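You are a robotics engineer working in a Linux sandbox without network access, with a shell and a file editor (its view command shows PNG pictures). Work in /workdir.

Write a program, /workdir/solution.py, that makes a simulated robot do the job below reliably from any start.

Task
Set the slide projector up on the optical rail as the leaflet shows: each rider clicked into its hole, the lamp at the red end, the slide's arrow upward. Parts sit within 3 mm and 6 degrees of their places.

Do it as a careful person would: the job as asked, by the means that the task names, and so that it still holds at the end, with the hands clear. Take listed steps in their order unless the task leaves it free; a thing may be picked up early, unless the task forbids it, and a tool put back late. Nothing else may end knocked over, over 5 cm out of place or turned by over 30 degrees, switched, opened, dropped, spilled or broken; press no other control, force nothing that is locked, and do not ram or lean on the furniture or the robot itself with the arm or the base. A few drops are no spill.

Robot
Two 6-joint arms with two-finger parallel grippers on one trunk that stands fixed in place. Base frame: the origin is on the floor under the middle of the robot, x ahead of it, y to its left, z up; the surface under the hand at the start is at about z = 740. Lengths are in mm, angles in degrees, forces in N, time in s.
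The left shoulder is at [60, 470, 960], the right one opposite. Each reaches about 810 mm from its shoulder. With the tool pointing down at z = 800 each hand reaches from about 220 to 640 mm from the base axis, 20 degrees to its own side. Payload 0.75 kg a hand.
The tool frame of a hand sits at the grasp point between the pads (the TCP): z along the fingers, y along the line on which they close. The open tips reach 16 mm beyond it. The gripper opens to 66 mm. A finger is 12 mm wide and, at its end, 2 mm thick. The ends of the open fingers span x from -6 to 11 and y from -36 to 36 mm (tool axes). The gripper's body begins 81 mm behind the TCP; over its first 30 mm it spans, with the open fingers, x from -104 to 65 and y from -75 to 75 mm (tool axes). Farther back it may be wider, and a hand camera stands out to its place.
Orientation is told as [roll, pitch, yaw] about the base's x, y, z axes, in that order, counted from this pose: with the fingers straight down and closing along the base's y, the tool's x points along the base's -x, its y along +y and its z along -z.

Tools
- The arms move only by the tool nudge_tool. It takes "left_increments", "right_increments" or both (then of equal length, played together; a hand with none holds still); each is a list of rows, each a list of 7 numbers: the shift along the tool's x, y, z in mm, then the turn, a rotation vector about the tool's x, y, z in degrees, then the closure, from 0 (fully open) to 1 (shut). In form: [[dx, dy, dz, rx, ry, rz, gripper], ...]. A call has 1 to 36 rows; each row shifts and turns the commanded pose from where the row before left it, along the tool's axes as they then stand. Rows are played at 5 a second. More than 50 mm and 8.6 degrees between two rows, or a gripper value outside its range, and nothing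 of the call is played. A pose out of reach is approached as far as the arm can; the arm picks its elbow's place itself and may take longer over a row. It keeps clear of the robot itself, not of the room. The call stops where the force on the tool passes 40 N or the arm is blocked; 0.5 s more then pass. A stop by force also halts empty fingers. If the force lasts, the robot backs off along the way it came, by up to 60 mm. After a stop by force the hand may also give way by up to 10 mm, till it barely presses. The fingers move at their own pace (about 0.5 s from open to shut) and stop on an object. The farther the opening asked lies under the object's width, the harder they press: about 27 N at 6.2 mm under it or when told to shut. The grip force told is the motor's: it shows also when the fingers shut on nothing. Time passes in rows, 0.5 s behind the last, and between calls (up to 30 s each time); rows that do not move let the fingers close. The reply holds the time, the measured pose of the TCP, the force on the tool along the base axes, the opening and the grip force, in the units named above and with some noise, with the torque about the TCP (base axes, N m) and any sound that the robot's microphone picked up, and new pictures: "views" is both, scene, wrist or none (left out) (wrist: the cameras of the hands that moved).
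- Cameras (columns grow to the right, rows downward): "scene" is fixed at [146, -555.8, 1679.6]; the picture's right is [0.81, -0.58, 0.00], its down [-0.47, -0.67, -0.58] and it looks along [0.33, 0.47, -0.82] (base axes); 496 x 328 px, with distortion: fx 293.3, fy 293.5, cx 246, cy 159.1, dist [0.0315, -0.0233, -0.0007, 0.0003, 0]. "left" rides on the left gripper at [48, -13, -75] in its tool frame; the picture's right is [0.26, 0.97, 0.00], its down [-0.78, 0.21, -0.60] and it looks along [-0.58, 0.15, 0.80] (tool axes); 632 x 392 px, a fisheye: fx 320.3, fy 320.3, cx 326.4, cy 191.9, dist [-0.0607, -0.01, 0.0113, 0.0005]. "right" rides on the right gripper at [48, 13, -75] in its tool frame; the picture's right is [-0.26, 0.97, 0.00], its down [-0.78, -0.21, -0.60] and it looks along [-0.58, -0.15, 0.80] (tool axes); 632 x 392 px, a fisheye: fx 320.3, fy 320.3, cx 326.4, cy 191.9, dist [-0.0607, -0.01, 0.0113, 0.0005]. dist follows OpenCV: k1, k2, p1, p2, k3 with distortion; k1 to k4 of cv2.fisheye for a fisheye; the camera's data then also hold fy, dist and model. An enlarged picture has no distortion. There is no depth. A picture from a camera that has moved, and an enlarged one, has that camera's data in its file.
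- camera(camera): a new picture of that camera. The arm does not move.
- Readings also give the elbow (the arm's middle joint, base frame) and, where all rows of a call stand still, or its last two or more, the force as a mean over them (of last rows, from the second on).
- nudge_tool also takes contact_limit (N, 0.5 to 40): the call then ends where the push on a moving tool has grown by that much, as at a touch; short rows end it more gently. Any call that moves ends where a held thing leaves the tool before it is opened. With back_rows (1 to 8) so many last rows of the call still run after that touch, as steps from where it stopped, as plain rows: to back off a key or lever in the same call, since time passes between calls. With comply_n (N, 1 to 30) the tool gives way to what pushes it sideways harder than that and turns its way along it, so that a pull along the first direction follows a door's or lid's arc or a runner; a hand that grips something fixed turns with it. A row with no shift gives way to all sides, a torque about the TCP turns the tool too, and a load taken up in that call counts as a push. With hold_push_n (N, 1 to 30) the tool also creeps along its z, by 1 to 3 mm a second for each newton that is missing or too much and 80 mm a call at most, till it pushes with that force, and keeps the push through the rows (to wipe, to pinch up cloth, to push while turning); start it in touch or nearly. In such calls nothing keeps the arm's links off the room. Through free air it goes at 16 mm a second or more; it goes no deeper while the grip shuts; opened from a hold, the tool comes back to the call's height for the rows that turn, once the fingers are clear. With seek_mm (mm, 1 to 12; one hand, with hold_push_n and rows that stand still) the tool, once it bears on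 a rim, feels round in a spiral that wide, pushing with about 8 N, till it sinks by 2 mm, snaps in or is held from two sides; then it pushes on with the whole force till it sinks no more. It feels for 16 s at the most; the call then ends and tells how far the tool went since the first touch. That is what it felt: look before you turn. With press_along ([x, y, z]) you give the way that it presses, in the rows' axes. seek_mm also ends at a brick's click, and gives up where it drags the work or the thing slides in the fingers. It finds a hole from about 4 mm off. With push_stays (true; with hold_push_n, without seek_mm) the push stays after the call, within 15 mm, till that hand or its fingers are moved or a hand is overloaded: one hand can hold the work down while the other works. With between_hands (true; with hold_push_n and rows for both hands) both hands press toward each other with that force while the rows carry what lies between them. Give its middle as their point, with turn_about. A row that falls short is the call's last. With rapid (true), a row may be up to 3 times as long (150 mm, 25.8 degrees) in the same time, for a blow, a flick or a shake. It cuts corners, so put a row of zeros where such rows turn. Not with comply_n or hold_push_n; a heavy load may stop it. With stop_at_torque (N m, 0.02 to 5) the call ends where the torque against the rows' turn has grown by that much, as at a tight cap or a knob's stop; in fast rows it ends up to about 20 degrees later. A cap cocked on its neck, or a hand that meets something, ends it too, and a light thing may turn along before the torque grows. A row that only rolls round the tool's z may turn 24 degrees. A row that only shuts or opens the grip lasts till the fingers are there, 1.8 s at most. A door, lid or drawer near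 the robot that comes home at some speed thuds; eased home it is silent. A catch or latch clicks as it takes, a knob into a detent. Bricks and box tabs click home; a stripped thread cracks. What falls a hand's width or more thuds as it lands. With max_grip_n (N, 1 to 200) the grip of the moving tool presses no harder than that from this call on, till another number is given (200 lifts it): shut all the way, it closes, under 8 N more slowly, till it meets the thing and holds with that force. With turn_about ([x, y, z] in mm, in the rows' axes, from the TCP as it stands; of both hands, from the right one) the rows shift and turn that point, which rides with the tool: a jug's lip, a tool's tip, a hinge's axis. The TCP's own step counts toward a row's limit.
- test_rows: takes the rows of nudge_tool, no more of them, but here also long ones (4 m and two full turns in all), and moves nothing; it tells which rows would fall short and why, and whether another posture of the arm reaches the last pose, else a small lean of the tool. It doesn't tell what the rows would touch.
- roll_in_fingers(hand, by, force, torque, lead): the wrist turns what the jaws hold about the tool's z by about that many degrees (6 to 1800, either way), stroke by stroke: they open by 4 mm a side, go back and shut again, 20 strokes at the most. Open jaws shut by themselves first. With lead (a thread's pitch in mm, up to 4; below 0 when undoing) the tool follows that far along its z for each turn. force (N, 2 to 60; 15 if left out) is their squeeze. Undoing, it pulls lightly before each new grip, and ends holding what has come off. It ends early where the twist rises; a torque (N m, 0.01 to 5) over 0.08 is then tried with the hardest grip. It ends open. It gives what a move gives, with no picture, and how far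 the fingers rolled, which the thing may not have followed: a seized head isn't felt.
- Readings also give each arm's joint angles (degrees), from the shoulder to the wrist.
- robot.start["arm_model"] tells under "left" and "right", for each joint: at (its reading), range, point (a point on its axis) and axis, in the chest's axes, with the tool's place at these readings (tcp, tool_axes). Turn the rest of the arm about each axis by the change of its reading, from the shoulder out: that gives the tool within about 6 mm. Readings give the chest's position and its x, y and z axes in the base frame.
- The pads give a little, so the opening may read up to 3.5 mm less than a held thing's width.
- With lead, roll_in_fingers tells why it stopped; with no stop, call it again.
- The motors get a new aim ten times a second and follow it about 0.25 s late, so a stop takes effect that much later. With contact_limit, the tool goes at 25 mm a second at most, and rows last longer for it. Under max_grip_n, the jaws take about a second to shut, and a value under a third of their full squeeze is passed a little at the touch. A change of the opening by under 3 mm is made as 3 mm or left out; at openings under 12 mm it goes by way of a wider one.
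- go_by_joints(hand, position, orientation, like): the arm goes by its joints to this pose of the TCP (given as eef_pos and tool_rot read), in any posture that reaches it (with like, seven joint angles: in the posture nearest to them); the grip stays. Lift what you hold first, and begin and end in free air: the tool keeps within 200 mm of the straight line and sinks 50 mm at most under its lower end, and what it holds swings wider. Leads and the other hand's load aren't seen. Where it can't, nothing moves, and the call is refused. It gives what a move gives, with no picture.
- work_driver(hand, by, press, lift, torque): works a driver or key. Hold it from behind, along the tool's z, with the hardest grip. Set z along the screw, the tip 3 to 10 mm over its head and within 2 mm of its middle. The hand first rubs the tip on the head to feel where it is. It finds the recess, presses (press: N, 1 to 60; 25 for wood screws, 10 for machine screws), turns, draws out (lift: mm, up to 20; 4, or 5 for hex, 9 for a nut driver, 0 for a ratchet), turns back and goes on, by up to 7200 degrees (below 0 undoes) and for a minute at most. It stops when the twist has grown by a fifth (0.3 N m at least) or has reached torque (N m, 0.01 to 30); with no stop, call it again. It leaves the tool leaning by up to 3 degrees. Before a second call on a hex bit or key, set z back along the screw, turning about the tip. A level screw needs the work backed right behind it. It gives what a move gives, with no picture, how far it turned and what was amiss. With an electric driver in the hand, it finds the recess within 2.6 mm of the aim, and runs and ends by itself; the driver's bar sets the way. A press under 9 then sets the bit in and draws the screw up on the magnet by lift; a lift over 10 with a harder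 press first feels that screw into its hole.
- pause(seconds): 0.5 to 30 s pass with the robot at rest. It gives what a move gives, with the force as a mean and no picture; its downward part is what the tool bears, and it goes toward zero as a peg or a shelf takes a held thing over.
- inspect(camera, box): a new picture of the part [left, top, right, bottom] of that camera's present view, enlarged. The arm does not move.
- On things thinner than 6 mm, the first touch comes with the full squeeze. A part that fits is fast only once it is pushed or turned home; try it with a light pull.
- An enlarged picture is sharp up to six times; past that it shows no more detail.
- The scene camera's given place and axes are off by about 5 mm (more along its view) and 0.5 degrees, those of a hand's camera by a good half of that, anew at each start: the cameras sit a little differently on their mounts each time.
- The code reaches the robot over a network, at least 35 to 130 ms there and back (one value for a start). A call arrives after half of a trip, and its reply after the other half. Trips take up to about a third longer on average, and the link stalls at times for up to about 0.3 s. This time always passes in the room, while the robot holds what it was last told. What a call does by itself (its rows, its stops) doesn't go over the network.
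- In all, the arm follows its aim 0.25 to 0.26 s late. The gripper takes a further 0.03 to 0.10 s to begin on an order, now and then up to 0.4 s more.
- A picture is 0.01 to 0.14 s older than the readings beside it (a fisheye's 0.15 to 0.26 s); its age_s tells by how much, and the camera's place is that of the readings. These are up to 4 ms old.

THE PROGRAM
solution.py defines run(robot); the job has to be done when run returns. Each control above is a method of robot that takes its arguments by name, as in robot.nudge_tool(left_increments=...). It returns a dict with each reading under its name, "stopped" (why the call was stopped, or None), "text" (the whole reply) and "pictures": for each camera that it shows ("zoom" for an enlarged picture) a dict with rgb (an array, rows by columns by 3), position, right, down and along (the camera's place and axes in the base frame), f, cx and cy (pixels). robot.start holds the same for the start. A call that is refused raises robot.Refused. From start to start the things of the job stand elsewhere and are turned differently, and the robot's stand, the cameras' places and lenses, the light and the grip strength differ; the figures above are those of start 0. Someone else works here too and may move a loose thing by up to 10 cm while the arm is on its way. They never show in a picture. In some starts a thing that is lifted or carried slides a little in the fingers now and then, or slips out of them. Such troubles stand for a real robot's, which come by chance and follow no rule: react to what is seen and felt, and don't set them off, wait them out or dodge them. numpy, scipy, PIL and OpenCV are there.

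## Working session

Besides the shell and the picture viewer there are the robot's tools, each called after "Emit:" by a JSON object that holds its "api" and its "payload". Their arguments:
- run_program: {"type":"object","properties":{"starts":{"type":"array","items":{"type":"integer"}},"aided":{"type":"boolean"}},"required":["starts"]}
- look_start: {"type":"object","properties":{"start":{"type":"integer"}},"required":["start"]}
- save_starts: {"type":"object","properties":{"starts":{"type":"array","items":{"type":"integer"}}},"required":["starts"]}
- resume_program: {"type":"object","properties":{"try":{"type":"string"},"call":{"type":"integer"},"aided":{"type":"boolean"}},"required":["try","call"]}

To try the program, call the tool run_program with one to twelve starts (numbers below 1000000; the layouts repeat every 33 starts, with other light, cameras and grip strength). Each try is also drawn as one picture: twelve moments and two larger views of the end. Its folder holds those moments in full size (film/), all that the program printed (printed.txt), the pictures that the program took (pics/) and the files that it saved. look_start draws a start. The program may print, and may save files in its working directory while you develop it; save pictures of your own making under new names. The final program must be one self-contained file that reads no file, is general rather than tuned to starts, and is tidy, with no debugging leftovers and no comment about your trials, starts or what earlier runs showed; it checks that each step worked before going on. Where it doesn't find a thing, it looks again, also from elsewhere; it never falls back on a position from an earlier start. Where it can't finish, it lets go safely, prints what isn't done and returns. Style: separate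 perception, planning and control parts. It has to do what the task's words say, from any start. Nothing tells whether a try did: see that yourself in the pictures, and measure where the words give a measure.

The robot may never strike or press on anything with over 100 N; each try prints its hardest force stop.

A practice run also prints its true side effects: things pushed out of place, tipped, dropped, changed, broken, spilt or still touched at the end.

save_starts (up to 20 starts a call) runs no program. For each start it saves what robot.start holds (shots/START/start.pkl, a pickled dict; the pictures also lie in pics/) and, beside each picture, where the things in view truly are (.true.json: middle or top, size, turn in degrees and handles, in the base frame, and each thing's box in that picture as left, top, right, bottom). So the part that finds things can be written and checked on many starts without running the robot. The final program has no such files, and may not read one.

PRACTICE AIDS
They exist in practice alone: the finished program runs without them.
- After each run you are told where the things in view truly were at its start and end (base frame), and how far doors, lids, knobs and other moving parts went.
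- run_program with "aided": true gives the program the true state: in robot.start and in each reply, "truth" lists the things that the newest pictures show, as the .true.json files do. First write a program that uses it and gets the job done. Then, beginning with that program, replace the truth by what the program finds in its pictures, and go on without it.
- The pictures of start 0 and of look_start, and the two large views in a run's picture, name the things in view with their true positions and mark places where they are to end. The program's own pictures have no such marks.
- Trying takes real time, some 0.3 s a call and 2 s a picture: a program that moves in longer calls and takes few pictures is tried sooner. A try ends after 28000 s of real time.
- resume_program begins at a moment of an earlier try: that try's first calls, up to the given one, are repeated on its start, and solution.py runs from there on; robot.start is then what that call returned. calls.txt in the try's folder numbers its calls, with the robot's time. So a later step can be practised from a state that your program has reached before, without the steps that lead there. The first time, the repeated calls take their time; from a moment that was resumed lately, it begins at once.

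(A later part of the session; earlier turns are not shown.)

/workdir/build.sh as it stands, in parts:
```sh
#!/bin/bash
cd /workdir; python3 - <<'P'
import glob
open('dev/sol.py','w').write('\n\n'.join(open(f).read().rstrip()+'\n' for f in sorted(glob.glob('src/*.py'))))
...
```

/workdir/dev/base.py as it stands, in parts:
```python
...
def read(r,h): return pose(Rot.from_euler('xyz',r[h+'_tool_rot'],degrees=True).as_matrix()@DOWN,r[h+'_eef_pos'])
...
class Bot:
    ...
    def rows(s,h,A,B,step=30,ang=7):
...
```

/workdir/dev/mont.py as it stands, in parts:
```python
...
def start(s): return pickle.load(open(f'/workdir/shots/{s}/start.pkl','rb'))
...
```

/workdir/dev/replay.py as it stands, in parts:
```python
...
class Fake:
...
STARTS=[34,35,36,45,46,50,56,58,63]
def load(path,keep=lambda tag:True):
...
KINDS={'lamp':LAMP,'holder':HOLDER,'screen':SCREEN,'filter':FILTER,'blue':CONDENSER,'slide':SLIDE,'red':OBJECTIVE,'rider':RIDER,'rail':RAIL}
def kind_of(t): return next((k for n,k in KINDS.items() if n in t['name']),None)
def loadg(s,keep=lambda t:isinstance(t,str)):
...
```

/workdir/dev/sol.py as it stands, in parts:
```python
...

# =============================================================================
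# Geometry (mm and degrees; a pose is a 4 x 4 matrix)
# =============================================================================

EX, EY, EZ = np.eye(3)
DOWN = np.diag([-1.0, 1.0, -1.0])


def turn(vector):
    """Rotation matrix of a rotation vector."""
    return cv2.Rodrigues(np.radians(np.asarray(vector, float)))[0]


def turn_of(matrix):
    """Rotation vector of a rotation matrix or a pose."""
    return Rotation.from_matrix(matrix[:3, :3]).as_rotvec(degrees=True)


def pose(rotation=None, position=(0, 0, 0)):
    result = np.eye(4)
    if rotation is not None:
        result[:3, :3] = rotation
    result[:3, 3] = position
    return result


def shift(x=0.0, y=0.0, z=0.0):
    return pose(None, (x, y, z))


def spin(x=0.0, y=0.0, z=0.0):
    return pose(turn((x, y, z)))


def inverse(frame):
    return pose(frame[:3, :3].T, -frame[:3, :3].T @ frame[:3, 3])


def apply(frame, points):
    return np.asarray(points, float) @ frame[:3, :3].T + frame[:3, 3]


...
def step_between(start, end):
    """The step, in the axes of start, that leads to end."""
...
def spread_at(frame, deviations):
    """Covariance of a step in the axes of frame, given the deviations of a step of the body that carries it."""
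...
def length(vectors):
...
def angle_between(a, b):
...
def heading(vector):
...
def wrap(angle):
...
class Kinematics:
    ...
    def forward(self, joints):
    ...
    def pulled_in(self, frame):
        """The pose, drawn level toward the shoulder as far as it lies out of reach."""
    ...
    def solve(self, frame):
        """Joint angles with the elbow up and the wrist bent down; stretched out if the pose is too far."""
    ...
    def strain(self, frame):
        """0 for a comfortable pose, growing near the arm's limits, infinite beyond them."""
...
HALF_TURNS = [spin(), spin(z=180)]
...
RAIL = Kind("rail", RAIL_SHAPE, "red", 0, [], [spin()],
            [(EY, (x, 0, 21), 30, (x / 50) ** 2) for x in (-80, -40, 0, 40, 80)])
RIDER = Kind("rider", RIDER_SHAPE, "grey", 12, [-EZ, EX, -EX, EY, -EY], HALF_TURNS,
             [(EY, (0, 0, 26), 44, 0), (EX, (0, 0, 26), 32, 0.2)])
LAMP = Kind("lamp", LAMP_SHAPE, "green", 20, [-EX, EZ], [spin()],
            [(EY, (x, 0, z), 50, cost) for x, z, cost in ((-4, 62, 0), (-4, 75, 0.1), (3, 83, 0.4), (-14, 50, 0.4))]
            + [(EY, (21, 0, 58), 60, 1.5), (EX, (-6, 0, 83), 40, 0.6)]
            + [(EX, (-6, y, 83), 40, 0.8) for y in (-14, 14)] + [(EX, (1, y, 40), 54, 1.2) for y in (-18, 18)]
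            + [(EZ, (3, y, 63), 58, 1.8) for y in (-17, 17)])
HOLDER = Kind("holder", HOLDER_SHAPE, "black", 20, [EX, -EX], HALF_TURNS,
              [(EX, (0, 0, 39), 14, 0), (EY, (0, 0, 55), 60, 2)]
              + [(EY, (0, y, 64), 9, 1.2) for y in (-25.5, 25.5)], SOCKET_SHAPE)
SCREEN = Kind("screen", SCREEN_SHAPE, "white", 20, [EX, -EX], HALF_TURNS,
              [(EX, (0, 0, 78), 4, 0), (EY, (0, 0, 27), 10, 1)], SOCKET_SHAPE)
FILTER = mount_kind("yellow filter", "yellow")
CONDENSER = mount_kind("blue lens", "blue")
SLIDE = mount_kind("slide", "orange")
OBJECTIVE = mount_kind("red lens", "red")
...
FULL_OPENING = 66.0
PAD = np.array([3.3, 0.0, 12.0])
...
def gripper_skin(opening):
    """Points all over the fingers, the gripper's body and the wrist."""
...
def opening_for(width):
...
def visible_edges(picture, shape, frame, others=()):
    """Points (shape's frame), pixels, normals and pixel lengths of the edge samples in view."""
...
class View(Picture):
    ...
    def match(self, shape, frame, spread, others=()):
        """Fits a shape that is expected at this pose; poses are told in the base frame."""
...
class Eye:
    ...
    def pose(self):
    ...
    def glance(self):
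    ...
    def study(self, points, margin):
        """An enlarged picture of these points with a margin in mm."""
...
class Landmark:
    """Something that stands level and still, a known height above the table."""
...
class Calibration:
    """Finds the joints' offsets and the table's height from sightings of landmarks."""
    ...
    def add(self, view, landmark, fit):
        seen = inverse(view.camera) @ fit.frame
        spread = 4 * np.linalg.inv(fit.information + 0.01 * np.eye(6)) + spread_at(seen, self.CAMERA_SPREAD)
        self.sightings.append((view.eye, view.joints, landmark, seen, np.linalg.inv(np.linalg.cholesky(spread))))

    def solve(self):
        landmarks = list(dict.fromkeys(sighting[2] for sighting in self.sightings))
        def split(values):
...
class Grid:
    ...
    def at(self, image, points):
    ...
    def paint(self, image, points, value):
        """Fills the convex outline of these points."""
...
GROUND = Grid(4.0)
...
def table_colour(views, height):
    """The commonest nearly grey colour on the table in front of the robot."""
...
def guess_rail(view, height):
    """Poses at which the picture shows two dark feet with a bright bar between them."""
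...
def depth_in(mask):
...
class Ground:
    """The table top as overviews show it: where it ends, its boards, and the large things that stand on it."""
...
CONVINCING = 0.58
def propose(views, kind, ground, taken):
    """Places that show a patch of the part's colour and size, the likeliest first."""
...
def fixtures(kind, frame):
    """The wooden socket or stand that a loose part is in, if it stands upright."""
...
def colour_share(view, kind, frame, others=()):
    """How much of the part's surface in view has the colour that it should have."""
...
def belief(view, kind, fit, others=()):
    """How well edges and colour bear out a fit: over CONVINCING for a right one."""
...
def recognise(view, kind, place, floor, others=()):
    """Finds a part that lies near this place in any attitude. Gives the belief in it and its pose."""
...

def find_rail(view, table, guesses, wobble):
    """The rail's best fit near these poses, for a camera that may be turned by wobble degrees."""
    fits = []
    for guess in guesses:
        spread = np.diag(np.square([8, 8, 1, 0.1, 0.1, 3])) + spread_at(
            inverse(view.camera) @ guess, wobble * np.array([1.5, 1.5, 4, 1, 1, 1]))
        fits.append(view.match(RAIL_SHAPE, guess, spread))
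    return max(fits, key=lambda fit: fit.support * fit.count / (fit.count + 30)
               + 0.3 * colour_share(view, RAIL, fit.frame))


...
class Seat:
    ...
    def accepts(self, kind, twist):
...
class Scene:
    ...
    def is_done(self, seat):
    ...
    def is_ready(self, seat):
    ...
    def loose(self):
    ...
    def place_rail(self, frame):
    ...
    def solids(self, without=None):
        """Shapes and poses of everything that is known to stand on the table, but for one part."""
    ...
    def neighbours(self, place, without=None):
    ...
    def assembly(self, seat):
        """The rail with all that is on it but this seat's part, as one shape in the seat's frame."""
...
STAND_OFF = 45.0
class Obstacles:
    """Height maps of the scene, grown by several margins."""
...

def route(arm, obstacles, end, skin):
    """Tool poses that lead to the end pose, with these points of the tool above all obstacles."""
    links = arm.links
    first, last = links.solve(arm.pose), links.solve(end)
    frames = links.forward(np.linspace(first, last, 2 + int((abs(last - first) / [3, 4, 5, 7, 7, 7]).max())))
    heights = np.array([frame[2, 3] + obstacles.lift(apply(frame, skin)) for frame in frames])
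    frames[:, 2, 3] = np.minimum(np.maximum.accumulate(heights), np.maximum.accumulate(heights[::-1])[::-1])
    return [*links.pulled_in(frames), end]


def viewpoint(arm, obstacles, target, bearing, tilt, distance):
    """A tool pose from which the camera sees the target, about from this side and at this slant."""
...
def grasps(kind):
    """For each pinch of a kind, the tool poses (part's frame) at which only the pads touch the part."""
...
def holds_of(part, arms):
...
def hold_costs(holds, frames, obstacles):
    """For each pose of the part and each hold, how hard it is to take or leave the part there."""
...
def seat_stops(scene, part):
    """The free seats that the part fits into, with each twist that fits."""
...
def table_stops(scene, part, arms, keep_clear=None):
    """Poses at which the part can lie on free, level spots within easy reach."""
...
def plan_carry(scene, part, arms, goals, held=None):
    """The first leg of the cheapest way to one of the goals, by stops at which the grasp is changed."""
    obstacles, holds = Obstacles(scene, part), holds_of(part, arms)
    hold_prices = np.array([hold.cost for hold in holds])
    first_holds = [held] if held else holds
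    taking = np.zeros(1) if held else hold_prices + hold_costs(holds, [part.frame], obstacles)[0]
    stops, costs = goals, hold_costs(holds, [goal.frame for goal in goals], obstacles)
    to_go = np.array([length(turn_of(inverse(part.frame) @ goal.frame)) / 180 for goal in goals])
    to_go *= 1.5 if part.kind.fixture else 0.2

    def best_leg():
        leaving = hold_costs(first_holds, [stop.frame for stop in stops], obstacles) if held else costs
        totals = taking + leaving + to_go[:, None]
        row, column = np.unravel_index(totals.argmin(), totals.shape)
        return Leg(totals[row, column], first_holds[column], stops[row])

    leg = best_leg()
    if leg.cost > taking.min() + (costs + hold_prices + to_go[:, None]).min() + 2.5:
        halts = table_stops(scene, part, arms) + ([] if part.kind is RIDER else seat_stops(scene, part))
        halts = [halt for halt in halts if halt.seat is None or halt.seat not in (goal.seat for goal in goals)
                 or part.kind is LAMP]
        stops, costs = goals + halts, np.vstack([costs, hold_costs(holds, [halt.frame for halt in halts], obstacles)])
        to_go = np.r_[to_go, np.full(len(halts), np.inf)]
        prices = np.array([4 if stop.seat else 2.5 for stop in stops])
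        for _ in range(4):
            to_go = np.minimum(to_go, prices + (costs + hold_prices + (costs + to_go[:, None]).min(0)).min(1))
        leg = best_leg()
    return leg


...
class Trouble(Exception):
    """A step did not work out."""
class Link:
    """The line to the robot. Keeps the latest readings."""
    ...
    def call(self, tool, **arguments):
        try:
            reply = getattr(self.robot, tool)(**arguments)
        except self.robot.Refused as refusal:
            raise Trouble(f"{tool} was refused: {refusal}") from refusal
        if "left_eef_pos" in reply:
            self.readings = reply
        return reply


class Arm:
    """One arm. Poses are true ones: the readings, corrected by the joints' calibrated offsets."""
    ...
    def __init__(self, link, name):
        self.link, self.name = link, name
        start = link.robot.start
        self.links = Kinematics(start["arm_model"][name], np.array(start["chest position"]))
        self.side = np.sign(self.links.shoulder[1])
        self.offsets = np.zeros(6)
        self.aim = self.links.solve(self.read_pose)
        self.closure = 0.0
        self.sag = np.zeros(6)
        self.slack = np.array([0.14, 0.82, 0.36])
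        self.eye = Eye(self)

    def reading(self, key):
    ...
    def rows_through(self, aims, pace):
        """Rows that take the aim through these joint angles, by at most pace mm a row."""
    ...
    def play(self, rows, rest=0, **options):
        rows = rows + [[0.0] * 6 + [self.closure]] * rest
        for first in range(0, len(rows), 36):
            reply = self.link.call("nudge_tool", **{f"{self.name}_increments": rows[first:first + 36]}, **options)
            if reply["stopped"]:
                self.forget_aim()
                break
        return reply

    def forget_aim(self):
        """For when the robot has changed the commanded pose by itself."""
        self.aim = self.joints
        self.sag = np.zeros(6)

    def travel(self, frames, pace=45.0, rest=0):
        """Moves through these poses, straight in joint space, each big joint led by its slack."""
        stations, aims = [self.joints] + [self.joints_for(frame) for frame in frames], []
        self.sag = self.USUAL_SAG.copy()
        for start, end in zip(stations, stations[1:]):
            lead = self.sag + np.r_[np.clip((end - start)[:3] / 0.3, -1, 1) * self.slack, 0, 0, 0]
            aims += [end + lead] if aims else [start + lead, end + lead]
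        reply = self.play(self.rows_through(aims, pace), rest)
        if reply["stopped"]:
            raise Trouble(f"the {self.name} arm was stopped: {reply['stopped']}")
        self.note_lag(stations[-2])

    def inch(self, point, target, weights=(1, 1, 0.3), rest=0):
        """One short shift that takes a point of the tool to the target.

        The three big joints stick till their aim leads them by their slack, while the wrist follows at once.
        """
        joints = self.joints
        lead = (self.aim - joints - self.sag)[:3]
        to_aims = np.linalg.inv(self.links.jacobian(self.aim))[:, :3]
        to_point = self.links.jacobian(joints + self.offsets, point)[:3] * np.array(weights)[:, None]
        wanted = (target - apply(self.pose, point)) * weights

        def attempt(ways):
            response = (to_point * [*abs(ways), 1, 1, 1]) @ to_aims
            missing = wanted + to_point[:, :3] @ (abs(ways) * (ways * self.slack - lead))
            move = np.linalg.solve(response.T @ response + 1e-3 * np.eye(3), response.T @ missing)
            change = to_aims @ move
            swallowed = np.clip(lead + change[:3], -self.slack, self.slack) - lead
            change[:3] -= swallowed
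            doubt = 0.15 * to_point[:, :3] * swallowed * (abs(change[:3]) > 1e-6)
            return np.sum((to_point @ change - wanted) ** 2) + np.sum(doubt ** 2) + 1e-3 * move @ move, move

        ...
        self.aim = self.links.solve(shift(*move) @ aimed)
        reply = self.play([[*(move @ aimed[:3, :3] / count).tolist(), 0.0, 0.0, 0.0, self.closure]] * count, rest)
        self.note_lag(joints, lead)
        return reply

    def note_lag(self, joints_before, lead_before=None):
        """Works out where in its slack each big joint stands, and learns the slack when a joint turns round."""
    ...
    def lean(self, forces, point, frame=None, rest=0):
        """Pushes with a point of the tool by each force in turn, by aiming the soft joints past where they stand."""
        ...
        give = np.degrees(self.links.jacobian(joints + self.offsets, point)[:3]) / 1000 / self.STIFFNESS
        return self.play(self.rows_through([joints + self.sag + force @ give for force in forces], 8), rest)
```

```bash
cd /workdir && python3 - <<'E'
p='src/50_plan.py'; s=open(p).read()
s=s.replace('''        halts = [halt for halt in halts if halt.seat is None or halt.seat not in (goal.seat for goal in goals)
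                 or part.kind is LAMP]
''','')
open(p,'w').write(s)

open('src/55_haul.py','w').write('''def rail_points(places, points):
    """Where points of the rail lie on the table, for rail places given as x, y and yaw."""
    turned = np.exp(1j * np.radians(places[..., 2:])) * (np.array(points)[:, :2] @ [1, 1j])
    return places[..., None, :2] + np.stack([turned.real, turned.imag], -1)


class RailPlanner:
    """Finds a place for the rail at which both arms reach their seats, and the moves that take it there."""

    FEET = [(x, y) for x in (-136, -104, 104, 136) for y in (-60, 60)]
    ENDS = [(x, y) for x in (-165, 165) for y in (-15, 15)]
    OUTLINE = FEET + ENDS + [(x, y) for x in (-120, -60, 0, 60, 120) for y in (-22, 22)]

    def __init__(self, scene, arms):
        self.scene, self.arms, ground = scene, arms, scene.ground
        self.start = np.array([*scene.rail.frame[:2, 3], heading(scene.rail.frame[:3, 0])])
        self.floor, self.air = (depth_in(mask) - depth_in(~mask) for mask in (
            ground.top & (ground.boards + ground.strange == 0), ground.strange == 0))
        self.gaps = {part: depth_in(GROUND.paint(np.ones(GROUND.size, np.uint8), part.corners, 0))
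                     for part in scene.loose() if length(part.middle[:2] - self.start[:2]) < 380}

    def frame(self, place):
        return pose(turn(EZ * place[2]), (*place[:2], self.scene.ground.table))

    def squeeze(self, places):
        rooms = (GROUND.at(room, rail_points(places, points)).min(-1)
                 for room, points in ((self.floor, self.FEET), (self.air, self.ENDS)))
        return sum((np.maximum(16 - room, 0) / 6) ** 2 for room in rooms)

    def in_the_way(self, places):
        """For each loose part nearby, whether it is in the way of the rail at each place."""
        outline = rail_points(places, self.OUTLINE)
        return {part: GROUND.at(gap, outline).min(-1) < 14 for part, gap in self.gaps.items()}

    def stretch(self, places):
        """How far the arms have to stretch to bring each part to its seat."""
        cost, parts = 0, self.scene.loose()
        for seat in self.scene.seats:
            if not self.scene.is_done(seat):
                arms = {nearest_arm(self.arms, part.middle) for part in parts if part.kind is seat.kind} or self.arms
                spots = rail_points(places, [seat.frame[:3, 3]])
                reach = np.min([length(spots[..., 0, :] - arm.links.shoulder[:2]) for arm in arms], axis=0)
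                cost = cost + (np.maximum(reach - 500, 0) / 100) ** 2
        return cost + (np.maximum(100 - GROUND.at(depth_in(self.scene.ground.top), rail_points(places, self.ENDS)), 0)
                       .max(-1) / 25) ** 2

    def berth(self):
        """The best place for the rail, or None where a move would not pay."""
        places = np.stack(np.meshgrid(np.arange(340, 560, 8), np.arange(-200, 201, 8), np.arange(0, 360, 10)), -1)
        places = places[self.squeeze(places) < 0.1]
        costs = self.stretch(places) + 0.3 * sum(self.in_the_way(places).values())
        costs += abs(wrap(places[:, 2] - self.start[2])) / 90
        if len(places) == 0 or self.stretch(self.start) < costs.min() + 4:
            return None
        return places[costs.argmin()].astype(float)

    def next_move(self):
        """The hold, the rail's poses and the parts to clear for the next move; None if it stays."""
        berth = self.berth()
        if berth is None:
            return None
        middle = (self.start[:2] + berth[:2]) / 2
        spots = [self.start[:2], berth[:2]]
        for lure in (middle, *(arm.links.shoulder[:2] for arm in self.arms)):
            appeal = np.minimum(np.minimum(self.floor + 16, self.air), 182) - length(GROUND.places - lure) / 5
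            spots.append(GROUND.places[np.unravel_index(
                np.where(length(GROUND.places - middle) < 150, appeal, -np.inf).argmax(), GROUND.size)])
        yaws = [self.start[2], *(berth[2] + np.arange(0, 360, 30))]
        nodes = np.array([(*spot, yaw) for spot in spots for yaw in yaws])
        steps = nodes - nodes[:, None]
        steps[..., 2] = wrap(steps[..., 2])
        paths = nodes[:, None, None] + steps[:, :, None] * np.linspace(0.1, 1, 10)[:, None]
        blockers = {part: hits.any(-1) for part, hits in self.in_the_way(paths).items()}
        links = 3 + self.squeeze(paths).sum(-1) / 2 + length(steps) / 200 + np.where(abs(steps[..., 2]) > 125, np.inf, 0)
        links += sum(hits * (1.5 if part.kind is RIDER else 12) for part, hits in blockers.items())

        rail, frames = self.scene.rail, np.array([self.frame(node) for node in nodes])
        holds = [hold for hold in holds_of(rail, self.arms) if hold.grasp[2, 2] < -0.75]
        costs = hold_costs(holds, frames, Obstacles(self.scene, rail)) + [hold.cost / 2 for hold in holds]
        rolls = np.array([hold.arm.links.solve(frames @ hold.grasp)[:, 5] for hold in holds]).T
        pairs = np.where(abs(rolls - rolls[:, None]) < 175, costs + costs[:, None], np.inf)
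        links += pairs.min(2)
        to_go = np.where((nodes == berth).all(1), 0, np.inf)
        for _ in range(3):
            to_go = np.minimum(to_go, (links + to_go).min(1))
        end = (links[0] + to_go).argmin()
        if not links[0, end] + to_go[end] < 200:
            return None
        count = int(length(steps[0, end] / [12, 12, 5])) + 2
        return (holds[pairs[0, end].argmin()],
                [self.frame(self.start + share * steps[0, end]) for share in np.linspace(0, 1, count)],
                [part for part, hits in blockers.items() if hits[0, end]])
''')
p='src/50_plan.py'; s=open(p).read()
s=s.replace('''def route(arm''','''def nearest_arm(arms, place):
    return min(arms, key=lambda arm: length(place[:2] - arm.links.shoulder[:2]))


def route(arm''')
open(p,'w').write(s)

p='src/60_arm.py'; s=open(p).read()
s=s.replace('''    def forget_aim(self):''','''    def set_fingers(self, opening, rest=0):
        """The fingers go to this opening with the next rows, or at once in so many still rows."""
        self.closure = float(np.clip(1 - opening / FULL_OPENING, 0, 1))
        if rest:
            self.play([], rest)

    def forget_aim(self):''')
s=s.replace('''                self.forget_aim()
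                break
''','''                self.forget_aim()
                raise Trouble(f"the {self.name} arm was stopped: {reply['stopped']}")
''')
s=s.replace('''            if reply["stopped"]:
                self.forget''','''            self.clicks += "snap" in reply["text"] or "click" in reply["text"]
            if reply["stopped"]:
                self.forget''')
s=s.replace('''        return reply

    def set_fingers''','''
    def set_fingers''')
s=s.replace('''        reply = self.play(self.rows_through(aims, pace), rest)
        if reply["stopped"]:
            raise Trouble(f"the {self.name} arm was stopped: {reply['stopped']}")
''','''        self.play(self.rows_through(aims, pace), rest)
''')
s=s.replace("        reply = self.play([[*(move","        self.play([[*(move").replace('''        self.note_lag(joints, lead)
        return reply
''','''        self.note_lag(joints, lead)
''').replace("        return self.play(self.rows_through([joints + self.sag","        self.play(self.rows_through([joints + self.sag")
s=s.replace("        self.closure = 0.0\n","        self.closure = 0.0\n        self.clicks = 0\n")
open(p,'w').write(s)

open('src/70_scout.py','w').write('''class Mover:
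    """Takes one arm at a time across the table, with the other one parked."""

    PARK = [12, -5, 92, 0, 108, 0]

    def __init__(self, arms, scene):
        self.arms, self.scene = arms, scene
        self.away = set(arms)
        self.hold = None

    def move(self, arm, frame, rest=1):
        for other in self.away - {arm}:
            self.park(other)
        self.away.add(arm)
        self.fly(arm, frame, rest)

    def park(self, arm):
        self.fly(arm, arm.links.forward(self.PARK), 0)
        self.away.discard(arm)

    def fly(self, arm, frame, rest):
        if self.scene.ground is None:
            return arm.travel([frame], rest=rest)
        skin, part = gripper_skin(arm.opening), None
        if self.hold and self.hold.arm is arm:
            part = self.hold.part
            skin = np.vstack([skin, *apply(inverse(self.hold.grasp), part.kind.shape.corners)])
        return arm.travel(route(arm, Obstacles(self.scene, part), frame, skin), rest=rest)


class Scout:
    """Moves the hand cameras about to find things."""

    LOOKOUTS = ((10, -22), (10, 3), (30, 0), (30, -22), (50, -15), (50, 5))
    OTHER_LOOKOUTS = ((18, 15), (18, -10), (40, -10), (40, 15), (58, -5))
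    SIDES = ((25, 15), (-35, 20), (70, 5))

    def __init__(self, mover):
        self.mover, self.arms, self.scene = mover, mover.arms, mover.scene
        self.calibration = Calibration(self.arms)

    def look_round(self, arm, lookouts):
        views = []
        arm.set_fingers(FULL_OPENING)
        for swivel, tilt in lookouts:
            self.mover.move(arm, arm.links.forward([swivel, -5, 92, 0, 93 - tilt, 0]))
            views.append(arm.eye.glance())
        return views

    def go_to_see(self, arm, target, bearing, tilt, distance):
        obstacles = self.scene.ground and Obstacles(self.scene)
        arm.set_fingers(FULL_OPENING)
        self.mover.move(arm, viewpoint(arm, obstacles, target, bearing, tilt, distance))

    def spot_rail(self, views):
        """The rail's pose as the best of these overviews shows it, with that view and its fit."""
        table, sightings = self.calibration.table, []
        for view in views:
            for guess in guess_rail(view, table):
                sightings.append((find_rail(view, [guess @ half for half in HALF_TURNS], 2.5), view))
                if is_rail(*sightings[-1]):
                    return sightings[-1]
        return None

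    def calibrate(self, arm, views, landmark=None):
        """Finds the arm's joint offsets from the rail, seen from several sides. Adds these views to the others."""
        sighting = self.spot_rail(views[::-1]) or self.spot_rail(self.look_round(arm, self.OTHER_LOOKOUTS)[::-1])
        if sighting is None:
            raise Trouble("the rail was not found")
        fit, view = sighting
        calibration, landmark = self.calibration, landmark or Landmark(fit.frame, 0)
        calibration.add(view, landmark, fit)
        for bearing, tilt in ((60, 30), (0, 10), (-60, 30)):
            self.go_to_see(arm, landmark.frame(calibration.table)[:3, 3] + 17 * EZ, bearing, tilt, 300)
            views.append(arm.eye.glance())
            fit = find_rail(views[-1], [landmark.frame(calibration.table)], 2)
            if fit.support > 0.62 and fit.count > 80:
                calibration.add(views[-1], landmark, fit)
        return landmark

    def survey(self):
        views, landmark = [], None
        for arm in self.arms:
            own = self.look_round(arm, self.LOOKOUTS)
            arm.eye.grey = table_colour(own, self.calibration.table)
            landmark = self.calibrate(arm, own, landmark)
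            views += own
        self.scene.ground = Ground(views, self.calibration.table)
        self.scene.place_rail(landmark.frame(self.calibration.table))
        self.find_lost(views)

    def examine(self, kind, place):
        """Looks closely at a place, if need be from several sides. Gives the pose of the part there, or None."""
        arm, scene = nearest_arm(self.arms, place), self.scene
        for bearing, tilt in self.SIDES:
            self.go_to_see(arm, place, bearing, tilt, 270)
            view = arm.eye.study(place, kind.shape.radius + 35)
            score, frame = recognise(view, kind, place, GROUND.at(scene.ground.heights, place), scene.neighbours(place))
            middle = apply(frame, kind.shape.middle)
            if score < 0.42 or any(length(part.middle - middle) < 15 for part in scene.parts if not part.lost):
                return None
            if score > CONVINCING + 0.1:
                return frame
            place = middle
        return None

    def find_lost(self, views, spare=3):
        """Examines the likeliest places for the lost parts, a few more of them than parts are lost."""
        scene, tried = self.scene, []
        for _ in range(1 + spare):
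            leads = []
            for kind, count in Counter(part.kind for part in scene.parts if part.lost).items():
                places = (place for place in propose(views, kind, scene.ground, scene.solids())
                          if all(other is not kind or length(spot[:2] - place[:2]) > 25 for other, spot in tried))
                leads += [(kind, place) for place in itertools.islice(places, count)]
            tried += leads
            side = next(iter(self.mover.away), self.arms[0]).side
            for kind, place in sorted(leads, key=lambda lead: -side * lead[1][1]):
                frame = self.examine(kind, place)
                if frame is not None:
                    part = next(part for part in scene.parts if part.lost and part.kind is kind)
                    part.frame, part.lost = frame, False

    def search_again(self):
        """Looks for what is lost: first round the place where it was last, then all over the table."""
        scene = self.scene
        for part in scene.parts:
            if part.lost and part.frame is not None:
                place, views = np.r_[part.middle[:2], scene.ground.table + 20], []
                arm = nearest_arm(self.arms, place)
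                for bearing, tilt in ((-40, 0), (40, 0)):
                    self.go_to_see(arm, place, bearing, tilt, 380)
                    views.append(arm.eye.glance())
                self.find_lost(views, 1)
        if any(part.lost for part in scene.parts):
            self.find_lost([view for arm in self.arms for view in self.look_round(arm, self.OTHER_LOOKOUTS)], 5)

    def relocate_rail(self, arm):
        """Measures the rail's place anew, looking farther afield if it is not where it should be."""
        scene = self.scene
        self.go_to_see(arm, scene.rail.middle, 0, 5, 340)
        view = arm.eye.glance()
        sighting = find_rail(view, [scene.rail.frame @ spin(z=yaw) for yaw in (-8, 0, 8)], 2), view
        if not is_rail(*sighting):
            sighting = self.spot_rail([view]) or self.spot_rail(self.look_round(arm, self.OTHER_LOOKOUTS[2:]))
        if sighting is None:
            raise Trouble("the rail was not found")
        scene.place_rail(sighting[0].frame)
''')
p='src/35_find.py'; s=open(p).read()
s=s.replace("def find_rail(view, table, guesses","def find_rail(view, guesses")
s+='''

def is_rail(fit, view):
    """Whether a fit shows much of the rail, with its red end."""
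    return fit.support > 0.62 and fit.count > 100 and colour_share(view, RAIL, fit.frame) > 0.08
'''
open(p,'w').write(s)
p='src/25_eye.py'; s=open(p).read()
s=s.replace('''np.linalg.inv(np.linalg.cholesky(spread))))
''','''np.linalg.inv(np.linalg.cholesky(spread))))
        self.solve()
''')
open(p,'w').write(s)

open('src/80_hand.py','w').write('''class Handler:
    """Picks parts up, puts them down and seats them, steering by the camera of the same hand."""

    HOVER = 14.0
    PROBES = ((0, 0), (0, 0), (0.9, 0), (-0.9, 0), (0, 0.9), (0, -0.9))

    def __init__(self, mover):
        self.mover, self.scene = mover, mover.scene

    def sight(self, arm, part, deviations):
        """Measures a loose part's pose from close by."""
        shape, scene = part.kind.shape, self.scene
        view = arm.eye.glance() if part is scene.rail else arm.eye.study(part.corners, 15)
        others = scene.neighbours(part.middle, part) + ([] if part.seat else fixtures(part.kind, part.frame))
        fit = view.match(shape, part.frame, deviations, others)
        if (fit.support if part is scene.rail else belief(view, part.kind, fit, others)) < CONVINCING:
            part.lost, part.seat = True, None
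            raise Trouble(f"the {part.kind.name} is not where it was")
        part.frame = fit.frame

    def grip(self, hold):
        """Goes to a part and closes the fingers on it."""
        arm, part = hold.arm, hold.part
        arm.set_fingers(opening_for(hold.width))
        self.mover.move(arm, part.frame @ hold.grasp @ shift(z=-STAND_OFF - 10))
        self.sight(arm, part, [6, 6, 6, 2, 2, 2.5])
        part.setbacks[arm, hold.pinch] += 1
        arm.travel([part.frame @ hold.grasp @ shift(z=-STAND_OFF + 5)], 12, rest=1)
        tight = opening_for(hold.width) - hold.width < 12
        if tight:
            self.sight(arm, part, [1.5, 1.5, 1.5, 1, 1, 1])
        for back in (30, 22, 14, 7, 0) if tight else (27, 14, 5, 0):
            arm.inch(PAD, apply(part.frame @ hold.grasp, PAD - back * EZ), (1, 1, 0.7))
        hold.grasp = inverse(part.frame) @ arm.pose
        arm.set_fingers(0, rest=2)
        if not -4 < arm.opening - hold.width < 2.5 or arm.opening < 1.2:
            raise Trouble(f"the fingers did not close right on the {part.kind.name}")
        part.setbacks[arm, hold.pinch] -= 1

    def pick(self, hold):
        arm, part = hold.arm, hold.part
        self.grip(hold)
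        stands = [] if part.seat else fixtures(part.kind, part.frame)
        rise = part.kind.entry + 8 if part.seat else 26
        self.mover.hold, part.seat = hold, None
        self.scene.empty_fixtures += stands
        self.shift_load(apply(arm.pose, self.tip), np.linspace(0, rise, 4)[1:])
        self.weigh_up(arm.eye.study(self.load_corners(), 8))

    @property
    def tip(self):
        """The middle of the held part's foot, in the tool frame."""
        return inverse(self.mover.hold.grasp)[:3, 3]

    def load_corners(self):
        hold = self.mover.hold
        hold.part.frame = hold.arm.pose @ inverse(hold.grasp)
        return hold.part.corners

    def shift_load(self, base, heights, rest=1):
        """Takes the held part's foot to these heights over a point, one after the other."""
        for index, height in enumerate(heights, 1):
            self.mover.hold.arm.inch(self.tip, base + height * EZ, rest=rest * (index == len(heights)))

    def has_load(self):
        hold = self.mover.hold
        return hold is not None and hold.arm.opening > max(hold.width - 5, 1.2)

    def weigh_up(self, view):
        """Measures how the held part sits in the fingers."""
        hold = self.mover.hold
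        arm, part = hold.arm, hold.part
        for deviations in ([1.5, 1.5, 1.5, 2, 3, 2], [6, 2, 6, 4, 14, 4]) if self.has_load() else ():
            fit = view.match(part.kind.shape, arm.pose @ inverse(hold.grasp),
                             spread_at(shift(*-PAD) @ inverse(hold.grasp), deviations))
            if belief(view, part.kind, fit) > CONVINCING - 0.08:
                part.frame, hold.grasp = fit.frame, inverse(fit.frame) @ arm.pose
                return
        raise Trouble(f"the {part.kind.name} does not sit in the fingers as it should")

    def release(self, arm, width):
        arm.set_fingers(opening_for(width), rest=1)
        self.mover.hold = None
        arm.travel([arm.links.pulled_in(arm.pose @ shift(z=-back)) for back in (15, 30, STAND_OFF)], 16, rest=1)

    def set_down(self, frame):
        hold = self.mover.hold
        self.mover.move(hold.arm, shift(z=22) @ frame @ hold.grasp)
        self.weigh_up(hold.arm.eye.study(self.load_corners(), 8))
        self.lower(apply(frame, hold.part.kind.shape.corners)[..., 2].min())

    def lower(self, floor):
        """Lets the held part straight down to this height and lets go of it."""
        hold = self.mover.hold
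        drop = self.load_corners()[:, 2].min() - floor
        self.shift_load(apply(hold.arm.pose, self.tip) - drop * EZ, (min(drop, 10), 3, -2), rest=0)
        self.load_corners()
        self.release(hold.arm, hold.width)

    def find_seat(self, view, seat, expected, deviations, others=()):
        """Measures a seat's pose from the rail and what is on it."""
        fit = view.match(self.scene.assembly(seat), expected, deviations, others)
        if fit.support < 0.52:
            self.scene.rail.lost = True
            raise Trouble("the rail is not where it was")
        self.scene.place_rail(fit.frame @ inverse(seat.frame))
        return fit.frame

    def line_up(self, stop, place, deviations, close):
        """Measures the held part and its seat in one picture. Gives the seat's pose."""
        hold = self.mover.hold
        corners = self.load_corners()
        view = hold.arm.eye.study([*corners, place[:3, 3] - 20 * EZ], 30) if close else hold.arm.eye.glance()
        self.weigh_up(view)
        return self.find_seat(view, stop.seat, place, deviations, [(hold.part.kind.shape, hold.part.frame)])

    def offer(self, goal, entry):
        """Lowers the held part onto the seat's rim, steering all the way. Tells whether it went in."""
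        arm = self.mover.hold.arm
        gap = apply(arm.pose, self.tip)[2] - goal[2] - entry
        for _ in range(8):
            gap = 2.5 + 0.55 * (gap - 2.5)
            self.shift_load(goal, [entry + gap], rest=0)
            miss = apply(arm.pose, self.tip) - goal
            gap = min(gap, miss[2] - entry)
            if gap < 1 or (gap < 5 and length(miss[:2]) < 0.7):
                break
        self.shift_load(goal, [entry - 1.5, entry - 6], rest=0)
        return apply(arm.pose, self.tip)[2] - goal[2] < entry - 3.5

    def push_home(self, goal):
        """Slides the held part down its seat and presses it: a rider till it clicks, other parts lightly."""
        hold = self.mover.hold
        arm, clicks = hold.arm, hold.arm.clicks
        height = apply(arm.pose, self.tip)[2] - goal[2]
        while hold.part.kind is not RIDER and height > 1:
            self.shift_load(goal, [max(height - 8, -1)], rest=0)
            before, height = height, apply(arm.pose, self.tip)[2] - goal[2]
            if before - height < 2:
                break
        for force in (14, 24, 32) if hold.part.kind is RIDER else (6,):
            if arm.clicks == clicks:
                arm.lean([-share * force * EZ for share in (0.7, 1)], self.tip)
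        arm.lean([-2 * EZ], self.tip)

    def insert(self, stop):
        hold, entry = self.mover.hold, self.mover.hold.part.kind.entry
        arm, place = hold.arm, self.scene.rail.frame @ stop.seat.frame
        twin = max(hold.part.kind.twins, key=lambda twin: (stop.twist @ twin)[2, 2] + 0.1 * np.trace(twin))
        hold.grasp, twist = inverse(twin) @ hold.grasp, stop.twist @ twin
        self.mover.move(arm, shift(z=entry + self.HOVER + 14) @ place @ twist @ hold.grasp)
        place = self.line_up(stop, place, [5, 5, 4, 0.8, 0.8, 1.5], close=False)
        for probe in self.PROBES:
            arm.travel([shift(z=entry + self.HOVER) @ place @ twist @ hold.grasp], 10, rest=1)
            place = self.line_up(stop, place, [1.5, 1.5, 1.5, 0.5, 0.5, 0.7], close=True)
            if self.offer(apply(place, (*probe, 0)), entry):
                break
            self.shift_load(apply(arm.pose, self.tip), [12, self.HOVER + 10], rest=0)
        else:
            raise Trouble(f"the {stop.seat.name} did not go in")
        self.push_home(place[:3, 3])
        self.load_corners()
        self.release(arm, hold.width)
        self.confirm(arm, hold.part, stop.seat, twist, place)

    def confirm(self, arm, part, seat, twist, place):
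        """Checks in a picture that a part is home in its seat."""
        part.seat, part.frame = None, place @ twist
        view = arm.eye.study([*part.corners, place[:3, 3] - 20 * EZ], 30)
        place = self.find_seat(view, seat, place, [3, 3, 2, 0.7, 0.7, 1], [(part.kind.shape, part.frame)])
        others = [(self.scene.assembly(seat), place)]
        fit = view.match(part.kind.shape, place @ twist, [1.5, 1.5, 3, 2, 2, 2], others)
        part.frame, miss = fit.frame, step_between(place @ twist, fit.frame)
        part.lost = belief(view, part.kind, fit, others) < CONVINCING
        if part.lost or length(miss[:3]) > 2.2 or length(miss[3:]) > 5:
            raise Trouble(f"the {seat.name} is not home")
        part.seat, part.twist = seat, twist

    def haul(self, hold, frames):
        """Slides the rail along these poses, bearing most of its weight."""
        arm, rail = hold.arm, hold.part
        planned = rail.frame
        self.grip(hold)
        rail.lost = True
        grasp = inverse(planned) @ arm.pose
        arm.travel([shift(z=8) @ frame @ grasp for frame in frames], 14)
        arm.travel([frames[-1] @ grasp], 8)
        self.scene.place_rail(arm.pose @ inverse(hold.grasp))
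        arm.lean([np.zeros(3)], PAD)
        self.release(arm, hold.width)
        rail.lost = True
''')

open('src/90_job.py','w').write('''# =============================================================================
# The job
# =============================================================================

class Builder:
    """Works through the leaflet, and gets out of trouble where a step fails."""

    TRIES = 7
    HARDEST = 45.0

    def __init__(self, robot):
        link = Link(robot)
        self.arms = [Arm(link, "left"), Arm(link, "right")]
        self.scene = Scene()
        self.mover = Mover(self.arms, self.scene)
        self.scout, self.handler = Scout(self.mover), Handler(self.mover)

    def persist(self, step, *arguments):
        """Repeats a step till it says that nothing is left to do."""
        for _ in range(self.TRIES):
            try:
                self.recover()
                if step(*arguments):
                    return
            except Trouble as trouble:
                print(f"Trying again: {trouble}.")
                self.shaken = True

    def recover(self):
        """Gets the hands clear after trouble and finds the rail again if need be."""
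        mover, scene, hold = self.mover, self.scene, self.mover.hold
        if self.shaken:
            self.shaken = False
            if hold and not self.handler.has_load():
                self.handler.load_corners()
                hold.part.lost, mover.hold = True, None
            for arm in list(mover.away):
                if not mover.hold and arm.pose[2, 3] < scene.ground.table + 170:
                    self.handler.release(arm, arm.opening)
        if scene.rail.lost:
            free = [arm for arm in self.arms if not (mover.hold and mover.hold.arm is arm)]
            self.scout.relocate_rail(nearest_arm(free, scene.rail.middle))

    def carry(self, parts, goals_of):
        """Takes the handiest of these parts one leg toward its goals. Gives the stop, or None if there is no way."""
        scene, handler = self.scene, self.handler
        if self.mover.hold is None:
            leg = min((plan_carry(scene, part, self.arms, goals_of(part)) for part in parts), key=lambda leg: leg.cost)
            if leg.cost > self.HARDEST:
                return None
            handler.pick(leg.hold)
        hold = self.mover.hold
        leg = plan_carry(scene, hold.part, self.arms, goals_of(hold.part), hold)
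        if leg.cost > self.HARDEST:
            raise Trouble(f"the {hold.part.kind.name} cannot be put anywhere as it is held")
        if leg.stop.seat:
            handler.insert(leg.stop)
        else:
            handler.set_down(leg.stop.frame)
        return leg.stop

    def bring_rail(self):
        move = RailPlanner(self.scene, self.arms).next_move()
        if move is None:
            return True
        hold, frames, blockers = move
        if not blockers:
            self.handler.haul(hold, frames)
            return False
        swept = np.any([length(GROUND.places - frame[:2, 3]) < 170 for frame in frames], axis=0)
        return self.carry(blockers, lambda part: [
            stop for stop in table_stops(self.scene, part, self.arms, swept) if stop.frame[2] @ part.frame[2] > 0]) is None

    def fill(self, seat):
        scene = self.scene
        if scene.is_done(seat) or not scene.is_ready(seat):
            return True
        if any(part.lost and part.kind is seat.kind for part in scene.parts) and not self.mover.hold:
            self.scout.search_again()
        parts = [part for part in scene.parts
                 if part.kind is seat.kind and not part.lost and not (part.seat and scene.is_done(part.seat))]
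        if not parts:
            return True
        first = min(parts, key=lambda part: part.middle @ scene.rail.frame[:3, 0])
        parts = [part for part in parts if nearest_arm(self.arms, part.middle) is nearest_arm(self.arms, first.middle)]
        return self.carry(parts, lambda part: [stop for stop in seat_stops(scene, part)
                                               if stop.seat is seat and seat.accepts(part.kind, stop.twist)]) is None

    def build(self):
        self.shaken = False
        self.scout.survey()
        self.persist(self.bring_rail)
        for seat in self.scene.seats * 2:
            self.persist(self.fill, seat)
        for arm in self.arms:
            self.mover.park(arm)
        undone = [seat.name for seat in self.scene.seats if not self.scene.is_done(seat)]
        print("Not done: " + ", ".join(undone) if undone else "The projector is set up.")


def run(robot):
    Builder(robot).build()
''')

open('dev/hooks.py','w').write('''

# ---- dev hooks ----
import pickle as _pk, time as _tm, traceback as _tb
np.set_printoptions(precision=1, suppress=True, linewidth=200)
_S = {'n': 0, 'calls': 0, 't0': _tm.time(), 'link': None, 'log': [], 'depth': 0}
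def _p(*a): print('[%4d %4.0fs r%4.0f]' % (_S['calls'], _S['link'].readings['time_s'] if _S['link'] else 0, _tm.time() - _S['t0']), *a, flush=True)
def _wrap(cls, name, before=None, after=None):
    g = globals(); f = getattr(cls, name) if cls else g[name]
    def w(*a, **k):
        if before: before(*a, **k)
        r = f(*a, **k)
        if after: after(r, *a, **k)
        return r
    setattr(cls, name, w) if cls else g.__setitem__(name, w)
def _call(r, link, tool, **k):
    _S['calls'] += 1; _S['link'] = link
    if r.get('truth'): _S['truth'] = r['truth']
    for l in r['text'].split('\\n'):
        if l.startswith('heard'): _p('   ', l[:100])
    if r.get('stopped'): _p('    STOP', str(r['stopped'])[:200])
_wrap(Link, 'call', after=_call)
def _view(r, v, data, eye):
    v.number = _S['calls']; v.items = []
    _S['log'].append(('view', v.number, eye.arm.name, {a: b for a, b in eye.arm.link.readings.items() if a.startswith(('left', 'right'))}, {a: b for a, b in data.items() if a != 'rgb'}, eye.arm.offsets.copy(), eye.grey))
_wrap(View, '__init__', after=_view)
def _name(shape): return next((k.name for k in (RAIL, RIDER, LAMP, HOLDER, SCREEN, FILTER, CONDENSER, SLIDE, OBJECTIVE) if k.shape is shape), 'assembly')
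def _draw(v, shape, frame, others=()):
    B = inverse(v.camera); _, px, n, sp = visible_edges(v, shape, B @ frame, [(s, B @ f) for s, f in others])
    _S['log'].append(('draw', v.number, px.astype(np.float32), (n[:, ::-1] * [-1, 1] * np.maximum(sp[:, None] * .2, .5)).astype(np.float32)))
def _match(f, v, shape, frame, spread, others=()):
    k = next((k for k in (RAIL, RIDER, LAMP, HOLDER, SCREEN, FILTER, CONDENSER, SLIDE, OBJECTIVE) if k.shape is shape), None)
    _p('    match #%d %s sup %.2f n %d' % (v.number, _name(shape), f.support, f.count), 'col %.2f' % colour_share(v, k, f.frame, others) if k else '', step_between(frame, f.frame)); _draw(v, shape, f.frame, others)
    _S['log'].append(('match', v.number, k.name if k else (shape.low, shape.high, shape.edges.astype(np.float32)), frame, spread, [(s.low, s.high, g) for s, g in others], f.frame, f.support))
_wrap(View, 'match', after=_match)
def _rec(r, v, kind, place, *a):
    _p('  recognise #%d %s %.2f' % (v.number, kind.name, r[0]), apply(r[1], kind.shape.middle), 'tilt %.0f' % angle_between(r[1][:3, 2], EZ)); _draw(v, kind.shape, r[1])
_wrap(None, 'recognise', after=_rec)
def _hold(h, F): T = F @ h.grasp; return '%s pinch %d slant %.0f q %s' % (h.arm.name, h.pinch, -np.sign(T[2, 0]) * angle_between(T[:3, 2], -EZ), np.rint(h.arm.links.solve(T)).astype(int))
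def _plan(l, scene, part, arms, goals, held=None):
    _p('plan', part.kind.name, part.middle, 'held' if held else '', '%.1f' % l.cost, _hold(l.hold, part.frame), '->', l.stop.seat.name if l.stop.seat else l.stop.frame[:3, 3], '' if l.stop in goals else 'HALT', _hold(l.hold, l.stop.frame))
_wrap(None, 'plan_carry', after=_plan)
_wrap(RailPlanner, 'next_move', after=lambda m, p: _p('railplan', p.start, 'berth', p.berth(), *([] if m is None else ['to', m[1][-1][:2, 3], round(heading(m[1][-1][:3, 0])), _hold(m[0], m[1][0]), _hold(m[0], m[1][-1]), [b.middle for b in m[2]]])))
_wrap(Handler, 'grip', after=lambda r, h, hold: _p('  gripped %.1f' % hold.arm.opening, 'pad', apply(hold.grasp, PAD)))
def _miss(h, goal): a = h.mover.hold.arm; return apply(a.pose, h.tip) - goal, 'F', np.array(a.reading('ft_force'))
_wrap(Handler, 'offer', after=lambda r, h, goal, entry: _p('  offer', 'IN' if r else 'MISS', *_miss(h, goal)))
_wrap(Handler, 'push_home', after=lambda r, h, goal: _p('  home', *_miss(h, goal)))
_wrap(Handler, 'confirm', after=lambda r, h, arm, part, seat, *a: _p('SEATED', seat.name))
_wrap(Arm, 'inch', after=lambda r, a, pt, tg, *x, **k: _p('      inch z%.1f' % tg[2], apply(a.pose, pt) - tg, 'F', np.array(a.reading('ft_force'))))
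_wrap(Arm, 'lean', after=lambda r, a, fs, pt, *x, **k: _p('      lean', fs[-1], apply(a.pose, pt), 'F', np.array(a.reading('ft_force'))))
def _surveyed(r, s):
    _p('surveyed', [a.offsets for a in s.arms], '%.1f' % s.calibration.table, 'lost', [p.kind.name for p in s.scene.parts if p.lost])
    _pk.dump((vars(s.scene.ground), s.scene.rail.frame, [None if p.lost else p.frame for p in s.scene.parts], [(a.offsets, a.eye.grey) for a in s.arms]), open('scene.pkl', 'wb'))
_wrap(Scout, 'survey', after=_surveyed)
_run = run
def run(robot):
    try: _run(robot)
    except BaseException: print(_tb.format_exc()[-1500:])
    _pk.dump((robot.start, _S['log']), open('log.pkl', 'wb'))
''')
open('mk.sh','w').write('''#!/bin/bash
cd /workdir; ./build.sh; cat dev/sol.py dev/hooks.py > solution.py
''')
E
chmod +x mk.sh; ./mk.sh; cd dev; cat > t20.py <<'E'
from replay import *
for s in STARTS:
    arms,V,table,rail=loadg(s,lambda t:True); G=Ground([v for v in V if isinstance(v.tag,str)],table); sc=Scene(); sc.ground=G; sc.place_rail(rail)
    for v in [v for v in V if not isinstance(v.tag,str)][::2]:
        t,c=v.tag; k=kind_of(t)
        if not k: continue
        b,F=recognise(v,k,c,GROUND.at(G.heights,c),sc.neighbours(c)); p=next(p for p in sc.parts if p.lost and p.kind is k); p.frame,p.lost=F,False
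        print('%s %.2f %d'%(k.name[:3],b,angle_between(F[:3,2],EZ)),end='; ')
    print()
    pickle.dump((vars(G),sc.rail.frame,[p.frame for p in sc.parts],[(a.offsets,a.eye.grey) for a in arms]),open(f'../runs/021_start{s}/scene.pkl','wb'))
E
python3 t20.py
cat >> replay.py <<'E'
def scene_of(path):
    g,rail,frames,cal=pickle.load(open(path,'rb')); sc=Scene(); sc.ground=Ground.__new__(Ground); sc.ground.__dict__.update(g); sc.place_rail(rail)
    for p,f in zip(sc.parts,frames): p.frame,p.lost=f,f is None
    return sc
def some_arms():
    link=Link(Fake(start(0))); return [Arm(link,'left'),Arm(link,'right')]
def hs(h,F): T=F@h.grasp; return '%s%d/%.0f'%(h.arm.name[0],h.pinch,-np.sign(T[2,0])*angle_between(T[:3,2],-EZ))
E
cat > t21.py <<'E'
from replay import *
arms=some_arms()
for k in KINDS.values(): print(k.name,[len(g) for g in grasps(k)])
for path in sorted(glob.glob(f'../runs/{sys.argv[1]}/scene.pkl')):
    sc=scene_of(path); print('==',path.split('/')[2]); t0=time.time()
    B=Builder.__new__(Builder); B.arms,B.scene,B.shaken=arms,sc,False; B.mover=Mover(arms,sc); B.scout=types.SimpleNamespace(search_again=lambda:0)
    class H:
        def pick(s,h): B.mover.hold=h; h.part.seat=None; print(' ',h.part.kind.name[:3],hs(h,h.part.frame),end='')
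        def set_down(s,F): h=B.mover.hold; h.part.frame=F; B.mover.hold=None; print('>T',F[:2,3].round(),hs(h,F),end=';')
        def insert(s,st): h=B.mover.hold; p=h.part; p.frame,p.seat,p.twist=st.frame,st.seat,st.twist; B.mover.hold=None; print('>'+st.seat.name[-1],hs(h,st.frame),'' if sc.is_done(st.seat) else 'HALT',end=';')
        def haul(s,h,fr): print('  haul',fr[0][:2,3].round(),round(heading(fr[0][:3,0])),fr[-1][:2,3].round(),round(heading(fr[-1][:3,0])),hs(h,fr[0]),np.max([h.arm.links.strain(f@h.grasp) for f in fr]).round(1)); sc.place_rail(fr[-1])
    B.handler=H(); B.persist(B.bring_rail)
    for seat in sc.seats*2: B.persist(B.fill,seat)
    print('\n  undone',[s.name for s in sc.seats if not sc.is_done(s)],round(time.time()-t0))
E
python3 t21.py '021*'
```

```text
rid 0.86 0; rid 0.78 0; hol 0.90 0; rid 0.87 0; hol 0.87 0; yel 0.84 0; lam 0.80 89; rid 0.80 0; rid 0.82 0; hol 0.82 0; red 0.86 0; lamp [56, 62, 66, 63, 96, 40, 40, 40, 96, 96, 61, 61]
holder [96, 96, 68, 68]
screen [68, 10]
yellow filter [96, 96, 96, 96, 96, 96, 96, 96, 96, 96, 96, 96]
blue lens [96, 96, 96, 96, 96, 96, 96, 96, 96, 96, 96, 96]
slide [96, 96, 96, 96, 96, 96, 96, 96, 96, 96, 96, 96]
red lens [96, 96, 96, 96, 96, 96, 96, 96, 96, 96, 96, 96]
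rider [96, 96]
rail [74, 96, 96, 96, 74]Traceback (most recent call last):
  File "/workdir/dev/t20.py", line 7, in <module>
    b,F=recognise(v,k,c,GROUND.at(G.heights,c),sc.neighbours(c)); p=next(p for p in sc.parts if p.lost and p.kind is k); p.frame,p.lost=F,False
        ~~~~~~~~~^^^^^^^^^^^^^^^^^^^^^^^^^^^^^^^^^^^^^^^^^^^^^^^
  File "/workdir/dev/sol.py", line 1006, in recognise
    return score, arrow_up(view, frame) if kind is SLIDE else frame
                  ~~~~~~~~^^^^^^^^^^^^^
  File "/workdir/dev/sol.py", line 977, in arrow_up
    return min((frame @ quarter for quarter in MOUNT_TURNS), key=brightness)
                                               ^^^^^^^^^^^
NameError: name 'MOUNT_TURNS' is not defined
```

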